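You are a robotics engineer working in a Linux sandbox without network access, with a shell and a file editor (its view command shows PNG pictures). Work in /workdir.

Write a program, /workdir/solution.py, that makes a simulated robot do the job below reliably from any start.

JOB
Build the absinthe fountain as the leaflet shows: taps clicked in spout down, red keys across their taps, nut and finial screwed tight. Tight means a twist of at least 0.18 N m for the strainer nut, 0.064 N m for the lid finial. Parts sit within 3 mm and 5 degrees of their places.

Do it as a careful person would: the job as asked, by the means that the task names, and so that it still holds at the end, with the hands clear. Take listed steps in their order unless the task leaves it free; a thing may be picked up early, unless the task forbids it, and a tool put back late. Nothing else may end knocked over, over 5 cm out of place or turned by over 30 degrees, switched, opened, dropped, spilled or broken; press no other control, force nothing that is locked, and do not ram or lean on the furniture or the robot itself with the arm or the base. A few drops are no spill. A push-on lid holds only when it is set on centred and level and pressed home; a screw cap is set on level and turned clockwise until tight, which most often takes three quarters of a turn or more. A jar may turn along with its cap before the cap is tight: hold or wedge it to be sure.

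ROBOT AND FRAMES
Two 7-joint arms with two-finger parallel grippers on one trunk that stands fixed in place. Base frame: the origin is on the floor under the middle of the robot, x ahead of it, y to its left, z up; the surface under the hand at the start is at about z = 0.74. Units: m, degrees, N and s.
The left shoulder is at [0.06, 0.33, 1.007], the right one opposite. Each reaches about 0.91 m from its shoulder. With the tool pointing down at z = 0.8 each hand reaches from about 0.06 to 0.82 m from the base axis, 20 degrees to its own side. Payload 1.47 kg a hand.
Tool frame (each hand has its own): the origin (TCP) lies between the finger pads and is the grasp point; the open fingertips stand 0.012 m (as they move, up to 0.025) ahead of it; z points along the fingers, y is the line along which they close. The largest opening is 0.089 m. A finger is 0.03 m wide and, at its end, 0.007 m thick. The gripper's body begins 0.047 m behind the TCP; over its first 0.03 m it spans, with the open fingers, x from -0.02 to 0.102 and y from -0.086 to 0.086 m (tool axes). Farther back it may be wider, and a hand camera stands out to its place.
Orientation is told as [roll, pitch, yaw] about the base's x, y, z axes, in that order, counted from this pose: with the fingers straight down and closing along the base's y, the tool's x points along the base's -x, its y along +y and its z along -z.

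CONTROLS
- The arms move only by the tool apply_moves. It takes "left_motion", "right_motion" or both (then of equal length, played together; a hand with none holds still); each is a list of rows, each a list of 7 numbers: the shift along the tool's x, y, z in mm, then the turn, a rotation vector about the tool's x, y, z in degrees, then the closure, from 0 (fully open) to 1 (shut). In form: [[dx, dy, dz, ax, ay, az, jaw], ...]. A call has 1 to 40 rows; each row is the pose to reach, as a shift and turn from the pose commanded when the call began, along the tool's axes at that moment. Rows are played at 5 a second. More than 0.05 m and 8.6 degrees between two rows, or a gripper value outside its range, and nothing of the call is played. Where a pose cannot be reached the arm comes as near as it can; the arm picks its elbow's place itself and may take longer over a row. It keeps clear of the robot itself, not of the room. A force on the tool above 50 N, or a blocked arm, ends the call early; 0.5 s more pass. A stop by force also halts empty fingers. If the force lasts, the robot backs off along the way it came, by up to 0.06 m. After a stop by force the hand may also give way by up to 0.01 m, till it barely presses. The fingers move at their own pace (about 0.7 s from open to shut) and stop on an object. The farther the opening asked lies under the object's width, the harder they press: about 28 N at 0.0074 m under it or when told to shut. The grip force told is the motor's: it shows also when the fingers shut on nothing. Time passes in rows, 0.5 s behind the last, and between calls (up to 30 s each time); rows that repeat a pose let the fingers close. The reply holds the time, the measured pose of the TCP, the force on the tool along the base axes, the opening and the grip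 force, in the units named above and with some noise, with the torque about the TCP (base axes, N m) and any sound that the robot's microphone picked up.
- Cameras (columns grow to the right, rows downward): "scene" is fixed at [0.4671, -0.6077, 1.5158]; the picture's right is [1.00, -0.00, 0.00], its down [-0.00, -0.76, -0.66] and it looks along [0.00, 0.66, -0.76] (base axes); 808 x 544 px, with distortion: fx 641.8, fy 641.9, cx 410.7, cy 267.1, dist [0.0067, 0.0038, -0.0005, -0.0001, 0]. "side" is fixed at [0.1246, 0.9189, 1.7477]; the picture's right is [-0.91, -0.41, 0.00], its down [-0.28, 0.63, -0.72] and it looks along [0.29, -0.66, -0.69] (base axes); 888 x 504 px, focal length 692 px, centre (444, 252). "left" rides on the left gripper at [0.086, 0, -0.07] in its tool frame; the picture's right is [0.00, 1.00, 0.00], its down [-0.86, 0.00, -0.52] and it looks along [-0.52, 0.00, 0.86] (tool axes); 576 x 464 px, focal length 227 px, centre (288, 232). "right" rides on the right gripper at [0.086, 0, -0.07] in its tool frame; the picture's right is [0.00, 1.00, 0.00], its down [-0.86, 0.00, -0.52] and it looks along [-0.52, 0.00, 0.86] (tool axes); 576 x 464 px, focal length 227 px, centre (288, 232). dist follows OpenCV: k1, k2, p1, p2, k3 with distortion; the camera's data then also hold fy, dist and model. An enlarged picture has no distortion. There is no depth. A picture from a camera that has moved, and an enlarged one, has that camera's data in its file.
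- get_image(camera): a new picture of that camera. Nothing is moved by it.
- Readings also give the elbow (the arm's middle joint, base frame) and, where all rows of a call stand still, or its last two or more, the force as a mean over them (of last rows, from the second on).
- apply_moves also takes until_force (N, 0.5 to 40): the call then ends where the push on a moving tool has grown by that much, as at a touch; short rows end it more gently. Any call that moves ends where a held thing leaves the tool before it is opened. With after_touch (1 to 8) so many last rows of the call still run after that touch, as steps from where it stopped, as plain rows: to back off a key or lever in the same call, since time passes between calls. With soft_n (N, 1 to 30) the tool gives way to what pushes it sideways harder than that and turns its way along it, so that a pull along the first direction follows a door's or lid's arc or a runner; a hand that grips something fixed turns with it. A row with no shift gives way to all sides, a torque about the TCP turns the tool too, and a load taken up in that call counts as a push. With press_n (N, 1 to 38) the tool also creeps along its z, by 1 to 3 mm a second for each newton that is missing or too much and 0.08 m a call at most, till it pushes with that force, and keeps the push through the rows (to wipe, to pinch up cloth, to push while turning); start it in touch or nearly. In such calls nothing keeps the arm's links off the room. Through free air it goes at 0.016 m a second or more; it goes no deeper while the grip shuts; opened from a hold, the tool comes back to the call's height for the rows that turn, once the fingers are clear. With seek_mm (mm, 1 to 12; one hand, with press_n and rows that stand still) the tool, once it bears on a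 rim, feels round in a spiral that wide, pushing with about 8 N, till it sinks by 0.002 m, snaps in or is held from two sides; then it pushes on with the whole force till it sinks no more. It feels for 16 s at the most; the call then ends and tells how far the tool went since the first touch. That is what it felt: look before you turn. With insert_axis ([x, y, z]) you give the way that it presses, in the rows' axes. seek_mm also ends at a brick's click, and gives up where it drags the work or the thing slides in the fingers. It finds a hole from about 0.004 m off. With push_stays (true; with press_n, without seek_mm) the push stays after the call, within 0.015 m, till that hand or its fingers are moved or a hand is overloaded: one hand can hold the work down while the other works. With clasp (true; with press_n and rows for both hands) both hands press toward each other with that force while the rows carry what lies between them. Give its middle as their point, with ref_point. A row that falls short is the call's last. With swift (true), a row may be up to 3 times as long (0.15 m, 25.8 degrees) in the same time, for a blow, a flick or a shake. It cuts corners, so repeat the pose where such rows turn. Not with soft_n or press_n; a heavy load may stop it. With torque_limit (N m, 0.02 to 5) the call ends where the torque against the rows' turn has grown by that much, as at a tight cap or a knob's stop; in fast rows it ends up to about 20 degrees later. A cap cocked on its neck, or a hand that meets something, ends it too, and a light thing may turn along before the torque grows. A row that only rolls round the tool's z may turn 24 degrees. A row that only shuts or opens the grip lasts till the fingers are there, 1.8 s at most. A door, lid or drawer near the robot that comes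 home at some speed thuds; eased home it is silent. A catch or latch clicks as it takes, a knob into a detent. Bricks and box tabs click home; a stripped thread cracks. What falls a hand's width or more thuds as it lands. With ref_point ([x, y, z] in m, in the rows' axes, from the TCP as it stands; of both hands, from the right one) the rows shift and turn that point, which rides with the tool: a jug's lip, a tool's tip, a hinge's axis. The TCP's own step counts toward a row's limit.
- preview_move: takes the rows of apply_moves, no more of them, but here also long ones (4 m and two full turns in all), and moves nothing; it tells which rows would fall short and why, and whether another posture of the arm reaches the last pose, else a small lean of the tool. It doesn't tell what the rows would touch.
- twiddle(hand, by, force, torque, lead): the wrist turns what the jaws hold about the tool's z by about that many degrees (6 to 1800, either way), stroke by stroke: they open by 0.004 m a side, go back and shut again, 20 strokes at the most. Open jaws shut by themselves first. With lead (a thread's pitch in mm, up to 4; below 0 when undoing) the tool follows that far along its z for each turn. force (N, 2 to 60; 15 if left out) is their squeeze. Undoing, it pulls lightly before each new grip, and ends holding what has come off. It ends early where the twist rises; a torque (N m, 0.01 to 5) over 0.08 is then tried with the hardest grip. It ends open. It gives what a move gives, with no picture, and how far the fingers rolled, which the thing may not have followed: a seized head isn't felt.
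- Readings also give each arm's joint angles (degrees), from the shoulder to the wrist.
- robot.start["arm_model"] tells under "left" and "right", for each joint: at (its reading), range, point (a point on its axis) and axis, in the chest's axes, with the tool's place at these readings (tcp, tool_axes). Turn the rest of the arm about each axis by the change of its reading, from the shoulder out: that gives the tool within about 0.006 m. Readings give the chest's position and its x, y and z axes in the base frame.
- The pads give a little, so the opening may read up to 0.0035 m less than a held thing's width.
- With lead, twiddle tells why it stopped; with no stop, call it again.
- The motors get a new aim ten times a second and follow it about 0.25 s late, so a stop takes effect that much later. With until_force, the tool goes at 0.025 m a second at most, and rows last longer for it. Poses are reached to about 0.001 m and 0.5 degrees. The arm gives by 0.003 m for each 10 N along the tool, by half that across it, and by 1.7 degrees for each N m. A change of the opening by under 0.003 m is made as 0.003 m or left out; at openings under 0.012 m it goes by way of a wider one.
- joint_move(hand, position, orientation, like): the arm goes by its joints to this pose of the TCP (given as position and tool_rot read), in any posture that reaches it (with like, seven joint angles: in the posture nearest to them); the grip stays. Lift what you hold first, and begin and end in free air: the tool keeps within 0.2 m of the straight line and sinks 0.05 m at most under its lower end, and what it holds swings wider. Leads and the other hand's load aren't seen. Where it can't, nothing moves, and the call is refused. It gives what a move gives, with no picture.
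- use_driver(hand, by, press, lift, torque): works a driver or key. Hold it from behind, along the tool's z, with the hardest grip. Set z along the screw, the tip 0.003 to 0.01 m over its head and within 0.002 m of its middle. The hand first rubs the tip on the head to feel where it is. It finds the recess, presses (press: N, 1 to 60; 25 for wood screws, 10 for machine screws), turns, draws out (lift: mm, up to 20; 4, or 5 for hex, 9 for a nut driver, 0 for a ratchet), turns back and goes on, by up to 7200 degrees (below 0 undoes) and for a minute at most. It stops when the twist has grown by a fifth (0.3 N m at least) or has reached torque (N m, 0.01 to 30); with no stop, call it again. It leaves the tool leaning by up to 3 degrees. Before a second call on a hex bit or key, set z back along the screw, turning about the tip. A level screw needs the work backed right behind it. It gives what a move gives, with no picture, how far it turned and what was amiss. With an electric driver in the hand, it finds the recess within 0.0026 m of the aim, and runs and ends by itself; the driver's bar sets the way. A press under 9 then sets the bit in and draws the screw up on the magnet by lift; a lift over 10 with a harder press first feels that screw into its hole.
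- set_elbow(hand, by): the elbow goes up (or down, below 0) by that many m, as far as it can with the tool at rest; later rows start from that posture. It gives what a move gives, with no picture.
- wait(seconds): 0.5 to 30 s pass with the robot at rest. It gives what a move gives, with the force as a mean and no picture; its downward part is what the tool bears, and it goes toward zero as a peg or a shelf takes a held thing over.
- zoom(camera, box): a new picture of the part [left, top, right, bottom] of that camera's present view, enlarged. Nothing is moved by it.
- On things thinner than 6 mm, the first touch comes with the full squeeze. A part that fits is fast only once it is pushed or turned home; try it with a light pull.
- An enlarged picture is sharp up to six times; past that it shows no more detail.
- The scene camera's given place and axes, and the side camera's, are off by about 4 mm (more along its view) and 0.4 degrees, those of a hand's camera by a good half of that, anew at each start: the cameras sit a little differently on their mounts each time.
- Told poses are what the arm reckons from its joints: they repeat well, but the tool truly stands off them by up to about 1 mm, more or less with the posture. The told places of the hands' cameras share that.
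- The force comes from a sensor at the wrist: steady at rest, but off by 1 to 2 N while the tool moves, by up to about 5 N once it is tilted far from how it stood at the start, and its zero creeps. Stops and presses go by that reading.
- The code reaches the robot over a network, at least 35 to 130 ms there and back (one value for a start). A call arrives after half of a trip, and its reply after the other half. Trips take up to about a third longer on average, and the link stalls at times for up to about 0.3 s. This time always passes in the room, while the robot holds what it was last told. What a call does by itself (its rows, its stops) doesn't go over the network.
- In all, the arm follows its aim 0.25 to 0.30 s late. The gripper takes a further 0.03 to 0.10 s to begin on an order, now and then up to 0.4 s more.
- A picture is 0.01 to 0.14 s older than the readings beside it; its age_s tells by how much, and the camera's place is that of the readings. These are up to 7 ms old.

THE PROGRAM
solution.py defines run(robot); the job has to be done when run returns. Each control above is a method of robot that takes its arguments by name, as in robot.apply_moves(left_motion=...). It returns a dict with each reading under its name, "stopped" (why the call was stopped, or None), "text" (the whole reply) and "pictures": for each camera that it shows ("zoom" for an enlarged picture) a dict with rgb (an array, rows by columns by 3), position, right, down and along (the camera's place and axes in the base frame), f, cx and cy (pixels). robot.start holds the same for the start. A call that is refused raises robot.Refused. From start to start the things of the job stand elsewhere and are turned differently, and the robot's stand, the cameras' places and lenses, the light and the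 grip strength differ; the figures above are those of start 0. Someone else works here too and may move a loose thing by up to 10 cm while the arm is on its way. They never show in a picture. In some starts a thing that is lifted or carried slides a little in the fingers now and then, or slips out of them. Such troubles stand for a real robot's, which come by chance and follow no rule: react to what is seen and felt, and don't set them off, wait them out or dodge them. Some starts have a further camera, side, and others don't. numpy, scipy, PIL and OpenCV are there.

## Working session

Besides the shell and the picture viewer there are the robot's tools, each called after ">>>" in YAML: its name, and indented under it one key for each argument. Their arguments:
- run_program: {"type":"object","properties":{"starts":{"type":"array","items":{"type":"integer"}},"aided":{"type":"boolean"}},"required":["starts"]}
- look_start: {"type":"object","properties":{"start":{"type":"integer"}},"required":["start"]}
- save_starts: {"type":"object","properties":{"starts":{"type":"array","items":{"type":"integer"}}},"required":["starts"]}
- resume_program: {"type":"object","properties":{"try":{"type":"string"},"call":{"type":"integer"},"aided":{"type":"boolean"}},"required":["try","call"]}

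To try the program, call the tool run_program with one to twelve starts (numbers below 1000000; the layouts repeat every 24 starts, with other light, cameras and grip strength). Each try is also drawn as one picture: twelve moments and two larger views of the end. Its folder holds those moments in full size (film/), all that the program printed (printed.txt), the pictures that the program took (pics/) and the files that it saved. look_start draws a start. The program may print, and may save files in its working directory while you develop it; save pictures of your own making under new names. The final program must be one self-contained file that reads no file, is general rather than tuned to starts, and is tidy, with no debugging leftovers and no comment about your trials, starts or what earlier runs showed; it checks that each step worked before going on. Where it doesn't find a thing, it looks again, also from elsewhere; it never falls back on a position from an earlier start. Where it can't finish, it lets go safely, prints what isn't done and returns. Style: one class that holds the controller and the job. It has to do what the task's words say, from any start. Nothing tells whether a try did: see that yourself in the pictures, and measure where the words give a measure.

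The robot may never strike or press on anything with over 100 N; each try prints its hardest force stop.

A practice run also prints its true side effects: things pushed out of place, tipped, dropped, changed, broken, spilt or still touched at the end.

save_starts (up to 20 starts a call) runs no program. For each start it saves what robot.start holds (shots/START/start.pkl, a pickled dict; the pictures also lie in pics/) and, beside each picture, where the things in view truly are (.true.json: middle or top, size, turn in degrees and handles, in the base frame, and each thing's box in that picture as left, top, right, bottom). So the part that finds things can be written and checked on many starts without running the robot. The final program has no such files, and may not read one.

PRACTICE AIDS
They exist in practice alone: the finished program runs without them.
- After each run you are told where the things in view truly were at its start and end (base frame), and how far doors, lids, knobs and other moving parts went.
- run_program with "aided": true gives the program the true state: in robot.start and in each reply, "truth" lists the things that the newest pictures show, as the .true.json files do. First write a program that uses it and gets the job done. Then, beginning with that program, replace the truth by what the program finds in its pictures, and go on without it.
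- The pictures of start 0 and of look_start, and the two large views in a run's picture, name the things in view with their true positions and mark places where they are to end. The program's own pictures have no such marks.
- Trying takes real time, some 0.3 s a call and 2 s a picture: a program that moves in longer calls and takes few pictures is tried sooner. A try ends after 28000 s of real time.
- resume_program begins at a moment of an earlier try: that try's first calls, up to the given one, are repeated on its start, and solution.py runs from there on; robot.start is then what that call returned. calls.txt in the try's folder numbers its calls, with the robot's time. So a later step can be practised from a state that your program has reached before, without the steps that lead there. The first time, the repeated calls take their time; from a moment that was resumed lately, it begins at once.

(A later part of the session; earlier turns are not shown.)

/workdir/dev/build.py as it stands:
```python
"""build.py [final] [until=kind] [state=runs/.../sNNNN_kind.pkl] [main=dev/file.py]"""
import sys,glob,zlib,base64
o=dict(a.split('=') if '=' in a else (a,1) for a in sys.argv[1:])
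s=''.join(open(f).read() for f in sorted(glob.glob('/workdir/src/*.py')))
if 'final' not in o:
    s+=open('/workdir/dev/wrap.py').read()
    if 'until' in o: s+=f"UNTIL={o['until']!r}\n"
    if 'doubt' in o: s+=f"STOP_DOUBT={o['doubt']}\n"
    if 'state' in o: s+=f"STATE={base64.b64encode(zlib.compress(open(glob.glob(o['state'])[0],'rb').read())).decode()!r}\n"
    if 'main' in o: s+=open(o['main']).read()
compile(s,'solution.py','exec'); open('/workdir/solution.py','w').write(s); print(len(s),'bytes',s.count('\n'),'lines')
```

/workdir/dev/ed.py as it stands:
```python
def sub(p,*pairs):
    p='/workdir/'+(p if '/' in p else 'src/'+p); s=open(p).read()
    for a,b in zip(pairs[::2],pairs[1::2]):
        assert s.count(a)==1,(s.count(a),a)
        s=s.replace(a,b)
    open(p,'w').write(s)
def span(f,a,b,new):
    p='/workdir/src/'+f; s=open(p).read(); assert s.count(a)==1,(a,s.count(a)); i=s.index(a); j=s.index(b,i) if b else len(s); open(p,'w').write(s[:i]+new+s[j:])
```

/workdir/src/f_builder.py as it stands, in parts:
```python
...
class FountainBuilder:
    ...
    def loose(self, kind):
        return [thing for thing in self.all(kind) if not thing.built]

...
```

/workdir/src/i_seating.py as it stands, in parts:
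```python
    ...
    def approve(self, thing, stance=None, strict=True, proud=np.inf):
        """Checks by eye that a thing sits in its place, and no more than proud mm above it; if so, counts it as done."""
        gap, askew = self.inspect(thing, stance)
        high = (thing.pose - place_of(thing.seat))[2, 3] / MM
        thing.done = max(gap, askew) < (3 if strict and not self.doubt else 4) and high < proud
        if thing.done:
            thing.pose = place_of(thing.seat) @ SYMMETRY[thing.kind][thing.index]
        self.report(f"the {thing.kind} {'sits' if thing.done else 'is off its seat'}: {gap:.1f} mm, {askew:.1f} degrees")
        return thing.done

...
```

```bash
cd /workdir/dev; python3 - <<'E'
from ed import *
sub('i_seating.py','''        thing.done = max(gap, askew) < (3 if strict and not self.doubt else 4) and high < proud
''','''        keen = 2.3 if thing.kind == "key" and self.loose("bowl") else 3
        thing.done = max(gap, askew) < (keen if strict and not self.doubt else 4) and high < proud
''','''if so, counts it as done."""
        gap, askew''','''if so, counts it as done.

        Keys are held to a closer limit while the bowl isn't in the way of setting them right.
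        """
        gap, askew''')
E
cd ..; cat src/h_handling.py
```

```text
    # ------------------------------------------------------------ choosing how to get a thing to its seat

    def supports(self):
        """The things close over which the pads may have to reach."""
        return skin_of(*[thing for thing in self.things if "holder" in thing.kind or (thing.done and thing.kind == "hub")])

    def options(self, kind, chosen, place, way, without=None, extra=()):
        """The stances of both hands for these grips on a thing at this place."""
        return {key: stance for hand in HANDS
                for key, stance in stances(hand, chosen, place @ SYMMETRY[kind], way, self.world(hand, without, extra=extra)).items()}

    def holder(self, thing):
        return next((hand for hand, hold in self.held.items() if hold and hold.thing is thing), None)

    def picks(self, thing, places=(), extra=()):
        """The stances to pick a thing up with grips that also suit these places; for a held thing, the grip that it has.

        Where there is no other way, the pads come wide and askew, and turn the thing as they close.
        """
        hand = self.holder(thing)
        if hand:
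            grip = Record(**{**vars(self.grips[hand]), "tool": np.linalg.inv(self.held[hand].offset)})
            return {(hand, id(grip)): Record(hand=hand, grip=grip, cost=0.0)}
        for awkward, askew in ((False, 0), (True, 0), (False, 35), (False, -35)):
            chosen = grips(thing.kind, [thing.pose, *places], self.supports(), awkward)
            if askew:
                chosen = [Record(**{**vars(grip), "spare": 44}) for grip in chosen]
            place = about(middle(thing), askew) @ thing.pose
            found = self.options(thing.kind, chosen, place, LIFT, extra=extra)
            for stance in found.values():
                stance.turned, stance.askew = np.linalg.inv(thing.pose) @ place @ SYMMETRY[thing.kind][stance.index], askew
            if found:
                break
        return found

    def seatings(self, thing, chosen, seat):
        return self.options(thing.kind, chosen, place_of(seat), leads(seat), thing)

    def any_seatings(self, thing, seats):
        """The stances at these seats, with any grip that the thing's shape allows."""
        chosen = [choice.grips[0] for choice in grip_choices(thing.kind)]
        return [put for seat in seats for put in self.seatings(thing, chosen, seat).values()]

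    def choose(self, things, seats):
        """Shares the things out to the seats and gives the plan for the hardest pair; None if none can go straight there."""
        picks = [self.picks(thing) for thing in things]
        chosen = grips_of(stance for found in picks for stance in found.values())
        puts = [self.seatings(things[0], chosen, seat) for seat in seats]
        plans = {(i, j): pairs(picks[i], puts[j]) for i in range(len(things)) for j in range(len(seats))}
        costs = np.full((len(things), len(seats)), 50.0)
        for (i, j), found in plans.items():
            for plan in found:
                plan.thing, plan.seat = things[i], seats[j]
                plan.cost += self.doubt * self.random.random()
                costs[i, j] = min(costs[i, j], plan.cost)
        for pair in sorted(zip(*linear_sum_assignment(costs)), key=lambda pair: -costs[pair]):
            found = plans[pair]
            best = cheapest([plan.cost for plan in found], lambda k: self.with_backing(found[k]))
            if best:
                return best
        return None

    def stem_grips(self, low):
        """The grips low on the stem, or else those on the stud at its top."""
        return [grip for grip in grips("foot", [self.foot.pose], self.supports()) if (grip.width > 10) == low]

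    def with_backing(self, plan):
        """The plan with, for a tap, a stance in which the other hand holds the stem against the push."""
        if plan.thing.kind != "tap":
            return plan
        hand = OTHER[plan.put.hand]
        askew = np.array([0, -15, 15, 180, 165, 195])
        places = pose(self.foot.pose[:3, 3], rot(2, heading(outward(plan.seat)) + 90 + askew))
        pusher = arm_skin(plan.put.hand, plan.put.joints[0], 20)
        plan.backing = easiest(stances(hand, self.stem_grips(False), places, [], self.world(hand, extra=[pusher])).values())
        if not plan.backing:
            return None
        plan.backing.place = places[plan.backing.index]
        plan.cost += plan.backing.cost
        return plan

    def free_spots(self, thing, count):
        """Places on the table with the most room round them, within easy reach and well off the fountain."""
        grid = cells(((self.area[0, 0] + 0.06, 0.76), (max(self.area[1, 0] + 0.06, -0.42), 0.4)), 10 * MM, TABLE).reshape(-1, 3)
        others = np.vstack([self.clutter, skin_of(*[other for other in self.things if other is not thing])])
        space = cKDTree(others[:, :2]).query(grid[:, :2])[0] - np.ptp(SKINS[thing.kind]) / 2
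        worth = np.minimum(space, 0.05) - 0.1 * np.linalg.norm(grid[:, :2] - (0.52, 0), axis=1)
        worth += np.minimum(np.linalg.norm(grid - self.foot.pose[:3, 3], axis=1) - 0.21, 0)
        worth[space < 12 * MM] = -np.inf
        spots = []
        while len(spots) < count and worth.max() > -np.inf:
            spots.append(grid[worth.argmax()])
            worth[np.linalg.norm(grid - spots[-1], axis=1) < 0.08] = -np.inf
        return spots

    def stopover(self, thing, seats, rest):
        """A plan to put the thing down in this rest, such that it can be picked up for one of the seats, if any are given."""
        kind, lying = thing.kind, resting(thing.kind, rest)
        level = pose(Z * TABLE) @ lying
        picks = self.picks(thing, [level])
        later = grips(kind, [level], self.supports())
        puts = {key: put for seat in seats for key, put in self.seatings(thing, later, seat).items()}
        if not picks or (seats and not puts):
            return None
        yaws = [0] if rest[0] is UPRIGHT and len(SYMMETRY[kind]) > 4 else np.arange(0, 360, 30)
        plans = []
        for spot, yaw in product(self.free_spots(thing, 4), self.random.permutation(yaws)):
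            place = pose(spot, rot(2, yaw)) @ lying
            onward = [plan.cost for plan in pairs(self.options(kind, grips_of(puts.values()), place, LIFT, thing), puts)] if seats else [0]
            for plan in pairs(picks, self.options(kind, grips_of(picks.values()), place, [shift(z=30)], thing)) if onward else ():
                plan.cost += min(onward) + self.doubt * self.random.random()
                plan.thing, plan.place = thing, place
                plans.append(plan)
            if len({id(plan.place) for plan in plans}) >= 3:
                break
        return min(plans, key=lambda plan: plan.cost, default=None)

    def relay(self, thing, seats):
        """A plan to pass the thing from a hand that can pick it up to the other, with a grip that suits one of the seats."""
        puts = self.any_seatings(thing, seats)
        symmetry = SYMMETRY[thing.kind][::1 + 5 * (len(SYMMETRY[thing.kind]) > 4)]
        choices = [Record(pick=pick, put=put, turned=turned, tool=turned @ put.grip.tool)
                   for pick, put, turned in product(self.picks(thing).values(), puts, symmetry) if pick.hand != put.hand]
        bounds = [c.pick.cost + c.pick.grip.cost + c.put.cost + c.put.grip.cost + 3 * (1 + c.pick.grip.tool[:3, 2] @ c.tool[:3, 2])
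                  for c in choices]
        worlds = {hand: self.world(hand, thing) for hand in HANDS}
        places = pose(self.random.uniform((0.4, -0.12, TABLE + 0.14), (0.52, 0.12, TABLE + 0.22), (300, 3)),
                      Rotation.from_quat(self.random.normal(size=(300, 4))).as_matrix())
        found = []
        for i in np.argsort(bounds)[:600]:
            plan = choices[i]
            giver, taker = (plan.pick.hand, plan.pick.grip.tool, plan.pick.grip), (plan.put.hand, plan.tool, plan.put.grip)
            plan.cost = bounds[i] + crowding(between_hands(giver[1:], taker[1:]) - MM)
            plan.thing, plan.meeting = thing, plan.cost < np.inf and meet(giver, taker, places, worlds)
            if plan.meeting:
                found.append(plan)
            if len(found) >= 8:
                break
        return min(found, key=lambda plan: plan.cost + plan.meeting.cost, default=None)

    # ------------------------------------------------------------ handling

    def grasp(self, hand, thing, grip, turned):
        """Closes a hand on a thing, which it regards as turned so."""
        self.close_on(hand, thing.pose @ turned @ grip.tool, grip)
        self.held[hand] = Record(thing=thing, offset=np.linalg.inv(grip.tool))

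    def twirl(self, hand, thing, degrees):
        """Turns a thing on the table that is caught askew between the pads, as far as there is room."""
        centre = apply(self.tool(hand), (0, 0, 0.015))
        swing = arc(hand, self.joints(hand), centre, gripper(self.opening(hand))[12:], self.world(hand, thing))
        self.play({hand: swung(self.aim[hand], centre, 0, np.clip(degrees, swing.last, swing.first), 5)}, until_force=6)

    def take(self, plan):
        """Picks a thing up from the table, unless it is held. Tells whether it has it; a close look may call for another plan."""
        thing, hand = plan.thing, plan.pick.hand
        if self.held[hand]:
            return True
        self.approach(plan.pick)
        if not self.confirm(hand, thing):
            return False
        try:
            self.grasp(hand, thing, plan.pick.grip, plan.pick.turned)
        except Setback:
            if plan.pick.askew and not self.jaws[hand]:
                self.twirl(hand, thing, plan.pick.askew)
            raise
        if self.move(hand, LIFT[0] @ self.aim[hand], step=6 * MM):
            raise Setback(f"the {thing.kind} doesn't lift freely")
        return True

    def put_down(self, plan):
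        """Sets the held thing down on the table."""
        hand, thing = plan.put.hand, plan.thing
        self.travel(hand, plan.put.joints[-1])
        self.read_hold(hand, self.look_round(plan.put, [(thing, skin_of(thing))], skin_of(thing), 1))
        goal = plan.place @ SYMMETRY[thing.kind][plan.put.index] @ np.linalg.inv(self.held[hand].offset)
        self.move(hand, pose(Z * 8 * MM) @ goal, step=4 * MM, until_force=5)
        self.move(hand, pose(Z * -4 * MM) @ goal, step=MM, until_force=3)
        self.release(hand)
        thing.pose = plan.place

    def set_down(self, thing, seats=()):
        """Moves a thing to a free spot, upright if it can be, and fit to go on to one of the seats. Tells whether there is a way."""
        rests = [(UPRIGHT, 0)] + [rest for rest in RESTS[thing.kind] if rest[0] is not UPRIGHT]
        plan = next(filter(None, (self.stopover(thing, seats, rest) for rest in rests)), None)
        if plan and self.take(plan):
            self.put_down(plan)
        return bool(plan)

    def lower(self, hand):
        """As a last resort, lowers what a hand holds onto a free spot, leaning as it is, and lets go."""
        thing = self.held[hand].thing
        for spot in self.free_spots(thing, 4):
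            tools = about(spot, np.arange(0, 360, 30)) @ pose(spot + 0.16 * Z - middle(thing)) @ self.tool(hand)
            strain, joints = follow(hand, np.stack([tools, shift(z=-150) @ tools], 1))
            if strain.min() < np.inf and self.find_way(hand, joints[strain.argmin(), 0]):
                self.move(hand, shift(z=-170) @ self.aim[hand], step=3 * MM, until_force=3)
                self.release(hand)
                self.surveyed = False
                return
        raise Setback(f"there is no place to set the {thing.kind} down")

    def hand_over(self, thing, seats):
        """Picks a thing up and passes it to the other hand. Tells whether there is a way."""
        plan = self.relay(thing, seats)
        if plan and self.take(plan):
            give, accept = plan.meeting.give, plan.meeting.accept
            self.travel(give.hand, give.joints[0])
            self.approach(accept)
            self.read_hold(give.hand, [self.picture(hand, skin_of(thing)) for hand in HANDS])
            self.grasp(accept.hand, thing, accept.grip, plan.turned)
            self.release(give.hand)
        return bool(plan)

    def make_way(self):
        """Parks the hands that hold nothing."""
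        for hand in HANDS:
            if not self.held[hand]:
                self.park(hand)

    def fetch(self, kind):
        """Gets a thing of this kind into a hand, with a grip that suits a free seat, and gives the plan."""
        seats = seats_for(kind, self.fountain())
        for _ in range(6):
            self.make_way()
            things = list(filter(self.holder, self.loose(kind))) or self.loose(kind)
            if not things:
                raise Setback(f"no {kind} was found")
            plan = self.choose(things, seats)
            if plan:
                if self.take(plan):
                    return plan
            elif not self.any_seatings(things[0], seats):
                raise Setback(f"no hand can get at the {kind}'s seat")
            elif not (any(self.set_down(thing, seats) or self.hand_over(thing, seats) for thing in things) or any(map(self.set_down, things))):
                raise Setback(f"no hand can get the {kind} to its seat")
        raise Setback(f"the {kind} won't lie so that it can be fitted")

    def hemmed_in(self, thing, ghosts):
        """Whether a loose thing would be in the way of these things to come, or hard to get at beside them."""
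        if np.linalg.norm((thing.pose - ghosts[0].pose)[:3, 3]) > 0.22:
            return False
        if distance(solids_of(ghosts[0]), skin_of(thing)).min() < 6 * MM:
            return True
        pick = easiest(self.picks(thing, extra=[skin_of(*ghosts)]).values())
        return not pick or pick.cost + pick.grip.cost > 6

    def draw_nearer(self, way):
        """Slides the foot over the table by its stem."""
        passed = [skin_of(*[thing for thing in self.things if not thing.built]) - way]
        stance = easiest(self.options("foot", self.stem_grips(True), self.foot.pose, [], extra=passed).values())
        if not stance or room_for(moved(pose(way), solids_of(self.foot)), self.world("left", self.foot)) < 3 * MM:
            return
        hand = stance.hand
        self.approach(stance)
        self.close_on(hand, stance.tool, stance.grip)
        self.drawn_nearer = True
        self.play({hand: between(stance.tool, pose(way + Z * MM) @ stance.tool, 3 * MM, 5)})
        self.relax(hand)
        self.relocate(self.foot, pose((self.tool(hand) - stance.tool)[:3, 3] * (1, 1, 0)) @ self.foot.pose)
        self.release(hand)
        self.read_foot()

    def make_room(self):
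        """Moves aside the parts that the fountain would hem in, and draws the foot nearer if its far side is out of reach."""
        far = self.foot.pose[0, 3] > 0.69 and not self.drawn_nearer and len(self.fountain()) == 1
        way = -X * 38 * MM * far
        ghosts = [make_thing(thing.kind, pose(way) @ thing.pose) for thing in self.fountain()]
        for kind in LEAFLET:
            ghosts += [make_thing(kind, place_of(seat)) for seat in seats_for(kind, ghosts)]
            for thing in self.loose(kind):
                self.make_way()
                if self.hemmed_in(thing, ghosts):
                    self.set_down(thing)
        if far:
            self.make_way()
            self.draw_nearer(way)
```

```bash
cd /workdir; cat src/g_looking.py
```

```text
    # ------------------------------------------------------------ looking

    def picture(self, hand, points=None):
        """A view from a hand's camera: all that it sees, or enlarged on the points."""
        self.rest()
        lens = self.lenses[hand]
        size = np.array(lens["rgb"].shape[1::-1], float)
        camera = self.tool(hand) @ self.cameras.get(hand, CAMERA)
        centre, half = size / 2, size / 2
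        if points is not None:
            seen = apply(np.linalg.inv(camera), points)
            pixels = seen[:, :2] / np.maximum(seen[:, 2:], 0.02) * lens["f"] + (lens["cx"], lens["cy"])
            half = half * np.clip(((np.ptp(pixels, axis=0) + 24) / size).max(), 1 / 6, 1)
            centre = np.clip((pixels.min(0) + pixels.max(0)) / 2, half, size - half)
        frame = np.clip(np.r_[centre - half, centre + half], 0, np.r_[size, size])
        picture = self.robot.zoom(camera=hand, box=frame.tolist())["pictures"]["zoom"]
        other = OTHER[hand]
        hands = join(moved(self.tool(hand), gripper(self.opening(hand))[:14]), moved(self.tool(other), gripper(self.opening(other))))
        view = make_view(picture, camera, hands)
        view.hands = hands
        return view

    def screens(self, others, seen):
        """The solids of the other things that may hide those to be seen. Only what lies in the bowl is looked at through it."""
        solids = solids_of(*others)
        return opaque(solids) if any(thing and thing.kind in ("bowl", "nut") for thing in seen) else solids

    def measure(self, views, things, bodies):
        """Fits the bodies of these things to the views, in which the other things may hide them."""
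        others = self.screens([thing for thing in self.things if not any(thing is own for own in things)], things)
        for view in views:
            view.blockers = join(view.hands, others)
        wider = [Record(**{**vars(body), "freedom": 3 * body.freedom}) for body in bodies]
        fit(views, bodies, 1.5 * MM)
        if min(body.quality for body in bodies) < 0.5:
            fit(views, wider, 1.5 * MM)
            if sum(wide.quality - body.quality for wide, body in zip(wider, bodies)) > 0.08:
                for body, wide in zip(bodies, wider):
                    vars(body).update(vars(wide))

    def calibrate(self, hand):
        """Finds where the camera sits on the hand, from how it sees the open pads."""
        tool, skin = self.tool(hand), surface(pads(FULL_OPENING))
        views = [self.picture(hand, apply(tool, skin[skin[:, 1] * side > 0])) for side in (-1, 1)]
        for view in views:
            view.camera, view.eye, view.blockers = CAMERA, CAMERA[:3, 3], NOTHING
        body = make_body(pads(FULL_OPENING), np.eye(4), 2.5, 0)
        fit(views, [body], 0)
        self.cameras[hand] = np.linalg.inv(body.pose) @ CAMERA if body.quality > 0.45 else CAMERA

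    def aim_camera(self, hand, centre, directions, costs, distances, world):
        """Takes the camera to the best place from which it sees the centre from one of the directions."""
        spans, rolls, tips = np.array(list(product(distances, np.arange(0, 360, 30), (0, 20)))).T
        solids = gripper(FULL_OPENING)
        here = self.joints(hand)

        def from_direction(i):
            d = directions[i]
            facing = pose(centre, rot(2, heading(d)) @ rot(1, angle(d, Z) + 180))
            tools = facing @ shift(z=-spans / MM) @ turn(2, rolls) @ turn(0, -tips) @ np.linalg.inv(CAMERA)
            strain, joints = follow(hand, tools[:, None])
            strain += costs[i] + 6 * (spans - min(distances)) + tips / 100 + np.abs(joints[:, 0] - here).sum(1) / 1000

            def check(k):
                roomy = room(hand, joints[k, 0], solids, world) > 0.9 * AMPLE
                return Record(cost=strain[k], joints=joints[k, 0], direction=d) if roomy else None

            return cheapest(strain, check, 12)

        for _ in range(3):
            best = cheapest(costs + 0.3, from_direction)
            if not best:
                break
            if self.find_way(hand, best.joints):
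                if self.jaws[hand] < FULL_OPENING:
                    self.set_jaws(hand, FULL_OPENING)
                return
            costs = costs + 3 * (angle(directions, best.direction) < 35)
        raise Setback(f"the {hand} camera finds no place to look from")

    def watch(self, hand, marks, other_eye=None, extra=(), steep=False):
        """Takes the camera to where it sees the marks (points, by thing) well, and from another side than the other eye."""
        centre = np.vstack([points for _, points in marks]).mean(0)
        directions = np.array([rot(2, a) @ rot(1, -e) @ X for a, e in product(range(0, 360, 20), (18, 30, 45, 60, 75))])
        costs = (8 * (1 - directions[:, 2]) if steep else 0.5 * np.abs(directions[:, 2] - 0.5)) + self.doubt * self.random.random(len(directions))
        if other_eye is not None:
            costs += 4 * (1 - np.sin(np.radians(angle(directions, other_eye - centre))))
        other = moved(self.tool(OTHER[hand]), gripper(self.opening(OTHER[hand])))
        for thing, points in marks:
            near = [t for t in self.things if t is not thing and np.linalg.norm(t.pose[:3, 3] - centre) < 0.3]
            blockers = join(other, self.screens(near, [seen for seen, _ in marks]))
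            points = self.random.permutation(points)[:40]
            shown = np.array([1 - hidden(blockers, centre + 0.2 * d, points, MM).mean() for d in directions])
            costs += 4 * (1 - shown / (shown.max() + 1e-6))
        self.aim_camera(hand, centre, directions, costs, (0.19, 0.24, 0.3), self.world(hand, extra=extra))

    def overlook(self, hand, spot):
        """A wide view of the table from above the spot."""
        directions = unit(np.array([Z] + list(Z + 0.3 * circle(1, 0, 1))))
        self.aim_camera(hand, np.r_[spot, TABLE], directions, 0.02 * angle(directions, Z), (0.36, 0.42, 0.48), self.world(hand))
        if hand not in self.cameras:
            self.calibrate(hand)
        view = self.picture(hand)
        view.shares, view.open = classify(view), uncovered(view, view.hands)
        return view

    def survey(self):
        """Looks the table over and finds all that isn't built in yet; looks from further places while something is missing."""
        known = self.fountain()
        views = []
        for attempt in range(3):
            for hand in HANDS:
                self.park(OTHER[hand])
                for spot in ((0.72, 0.22), (0.56, 0.03), (0.46, 0.25)):
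                    jitter = self.random.uniform(-0.08, 0.08, 2) * (attempt > 0 or self.doubt > 0)
                    views.append(self.overlook(hand, np.multiply(spot, (1, SIDE[hand])) + jitter))
            self.area = table_top(views)
            self.things = known + recognise(views, self.area, known)
            if not self.things:
                continue
            self.clutter = find_clutter(views, self.area, self.things)
            if all(len(self.all(kind)) == COUNT.get(kind, 1) for kind in SHAPES):
                break
        self.park(HANDS[-1])
        if not self.all("foot"):
            raise Setback("no foot was found")

    def relocate(self, thing, at):
        """Corrects a thing's pose, and that of everything built together with it."""
        change = at @ np.linalg.inv(thing.pose)
        for other in self.things:
            if other is thing or (thing.built and other.built):
                other.pose = change @ other.pose

    def confirm(self, hand, thing):
        """Takes a close look at a thing on the table before it is picked up."""
        view = self.picture(hand, skin_of(thing))
        bodies = [on_table(make_thing(thing.kind, at), 3, 8) for at in [thing.pose] + thing.rivals]
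        for body in bodies:
            self.measure([view], [thing], [body])
        best = max(bodies, key=lambda body: body.seen * (body.quality - 0.3 + 0.04 * (body is bodies[0])))
        if best.quality < 0.4:
            raise Setback(f"the {thing.kind} isn't where it was")
        turned = turned_key(view, best.pose) if thing.kind == "key" and angle(best.pose[:3, 2], Z) < 10 else None
        thing.pose, thing.rivals = best.pose if turned is None else turned, []
        return best is bodies[0]

    def standing(self, built, at, shifts, turns):
        """Built things, to be fitted as one with their foot at this pose."""
        return make_body(moved(np.linalg.inv(self.foot.pose), solids_of(*built)), at, shifts, (0, 0, turns), pivot=np.zeros(3))

    def carried(self, hand, sunk):
        """What a hand holds, to be fitted: it may have sunk (mm), slid and turned between the pads."""
        hold, axes = self.held[hand], self.tool(hand)[:3, :3]
        at = pose(axes @ (axes[2] * (1, 0, 1)) * -sunk * MM) @ hold.thing.pose
        return make_body(SHAPES[hold.thing.kind], at, (2.5, 0.6, 2.5), (1.5, 4, 2.5), axes,
                         apply(np.linalg.inv(at) @ self.tool(hand), (0, 0, 0.015)))

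    def look_round(self, stance, marks, points, sides):
        """Views of the points from a hand's own camera, and from so many sides by the other hand, which stays out of its way."""
        hand = stance.hand
        views = [self.picture(hand, points)]
        for side in range(sides):
            self.watch(OTHER[hand], marks, views[-1].eye if side == sides - 1 else None, swept(stance))
            views.append(self.picture(OTHER[hand], points))
        return views

    def look_closely(self, marks, points, steep=False):
        """Views of the points from two sides, one by each hand; the first may have to be from above."""
        first = HANDS[int(points[:, 1].mean() > self.foot.pose[1, 3] + 0.04) if steep else 0]
        self.watch(first, marks, steep=steep)
        self.watch(OTHER[first], marks, apply(self.tool(first), CAMERA[:3, 3]))
        return [self.picture(hand, points) for hand in (first, OTHER[first])]

    def read_foot(self):
        """Takes a close look at the top of the stem, to learn where the foot stands and how it is turned."""
        foot = self.foot
        foot.built = True
        top = skin_of(*self.fountain())
        top = top[np.abs(top[:, 2] - TABLE - 0.16) < 0.035]
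        views = self.look_closely([(foot, top)], top)
        bodies = [self.standing(self.fountain(), foot.pose @ turn(2, yaw), (2, 2, 0.6), 6) for yaw in range(-30, 60, 15)]
        for body in bodies:
            self.measure(views, self.fountain(), [body])
        best = max(bodies, key=lambda body: body.quality)
        if best.quality < 0.35:
            raise Setback("the stem isn't seen where it should be")
        self.relocate(foot, best.pose)

    def read_hold(self, hand, views, parent=None, solids=None):
        """Learns how the thing lies between the pads and, from these solids of it, where its parent stands."""
        hold, fits = self.held[hand], []
        for sunk in (0, 13, 26):
            bodies = [make_body(solids, parent.pose, (1.5, 1.5, 0.6), (0, 0, 2), pivot=np.zeros(3))] if parent else []
            bodies.append(self.carried(hand, sunk))
            self.measure(views, [hold.thing, parent], bodies)
            fits.append(Record(bodies=bodies, cost=0.06 * (sunk > 0) - bodies[-1].quality))
            if bodies[-1].quality > 0.62:
                break
        bodies = min(fits, key=lambda found: found.cost).bodies
        if min(body.quality for body in bodies) < 0.35:
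            raise Setback(f"the {hold.thing.kind} isn't seen in the hand as it should be")
        hold.offset, hold.thing.pose = np.linalg.inv(self.tool(hand)) @ bodies[-1].pose, bodies[-1].pose
        if parent:
            self.relocate(parent, bodies[0].pose)

    def inspect(self, thing, stance=None):
        """Measures where a built thing sits; tells how far (mm) and by how much (degrees) it is out of its seat.

        With a stance, that hand looks from where it is.
        """
        key = thing.kind == "key"
        others = [other for other in self.fountain() if other is not thing and (not key or other.kind in ("sleeve", "hub", "tap"))]
        skin, rest = skin_of(thing), skin_of(*others)
        marks, points = [(thing, skin)], np.vstack([skin, rest[cKDTree(skin).query(rest)[0] < 35 * MM]])
        views = self.look_round(stance, marks, points, 1 + (self.doubt > 0)) if stance else self.look_closely(marks, points, key)
        at = turned_key(views[0], pose(thing.pose[:3, 3], place_of(thing.seat)[:3, :3])) if key else thing.pose
        fixed = self.standing(others, self.foot.pose, (1.5, 1.5, 1), 1)
        seated = make_body(SHAPES[thing.kind], thing.pose if at is None else at, 1.5, (0.5, 0.5, 0) if key else (1, 1, 3))
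        self.measure(views, others + [thing], [fixed, seated])
        if at is None or min(fixed.quality, seated.quality) < 0.3:
            thing.built = fixed.quality < 0.3 or not (self.doubt or (at is None and seated.quality < 0.4))
            raise Setback(f"the {thing.kind} isn't seen in its place")
        self.relocate(self.foot, fixed.pose)
        differences = [difference(place, seated.pose) for place in place_of(thing.seat) @ SYMMETRY[thing.kind]]
        thing.index = np.argmin([np.linalg.norm(r) for _, r in differences])
        thing.pose, (d, r) = seated.pose, differences[thing.index]
        if len(differences) > 4:
            r = r[:2]
        return np.linalg.norm(d) / MM, np.linalg.norm(r)
```

```bash
cd /workdir; cp -r src bak/src_061; python3 dev/build.py; tail -30 solution.py
```

```text
122856 bytes 2397 lines
        return t
    def inspect(self, thing, stance=None):
        r = super().inspect(thing, stance); d, a = difference(place_of(thing.seat) @ SYMMETRY[thing.kind][thing.index], thing.pose)
        log(f"   inspect {thing.kind} {np.round(d/MM,1)} {np.round(a,1)}"); return r
    def survey(self):
        super().survey(); log("   survey " + " ".join(f"{t.kind}({t.pose[0,3]*1000:.0f},{t.pose[1,3]*1000:.0f},{angle(t.pose[:3,2],Z):.0f};{t.score:.2f})" for t in self.things if not t.built or t.kind == "foot"))
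    def plan_turning(self, thing):
        s = super().plan_turning(thing); log(f"== turning {s.hand} lean {angle(s.tool[:3,2],-Z):.0f} arc {s.arc.first}..{s.arc.last} cost {s.cost:.1f}"); return s
    def take(self, plan):
        f = lambda s: f"{s.hand} lean {angle(s.tool[:3,2],-Z):.0f} cost {s.cost:.1f}" if hasattr(s, "tool") else "held"
        log(f"== take {plan.thing.kind} at {np.round(plan.thing.pose[:3,3],3)} w={plan.pick.grip.width} {f(plan.pick)} -> {f(plan.put)} {'STOPOVER' * hasattr(plan, 'place')}{'RELAY' * hasattr(plan, 'meeting')}")
        return super().take(plan)
    def step(self, kind):
        state = {k: v for k, v in self.__dict__.items() if k not in ("robot", "reading")}
        state["lenses"] = {h: dict(l, rgb=np.zeros(l["rgb"].shape[:2] + (0,))) for h, l in self.lenses.items()}
        pickle.dump((self.robot.n, state), open(f"s{self.robot.n:04d}_{kind}.pkl", "wb"))
        log(f"== step {kind} at call {self.robot.n} clock {self.reading['clock']} real {time.time()-T0:.0f} cpu {time.process_time():.0f}")
        if kind == UNTIL or (self.doubt >= STOP_DOUBT): raise KeyboardInterrupt
        super().step(kind)
UNTIL = None; STOP_DOUBT = 9; STATE = None; T0 = time.time()
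def main(b): b.build(); b.stand_clear()
def run(robot):
    if STATE:
        n, state = pickle.loads(zlib.decompress(base64.b64decode(STATE)))
        b = Dev.__new__(Dev); b.__dict__.update(state); b.robot = Proxy(robot, n); b.reading = robot.start
    else: b = Dev(Proxy(robot))
    try: main(b)
    except KeyboardInterrupt: pass
    except Exception: t = traceback.format_exc(); log(t); print(t[-150:])
    print(f"calls {b.robot.n} real {time.time()-T0:.0f} cpu {time.process_time():.0f}")
```

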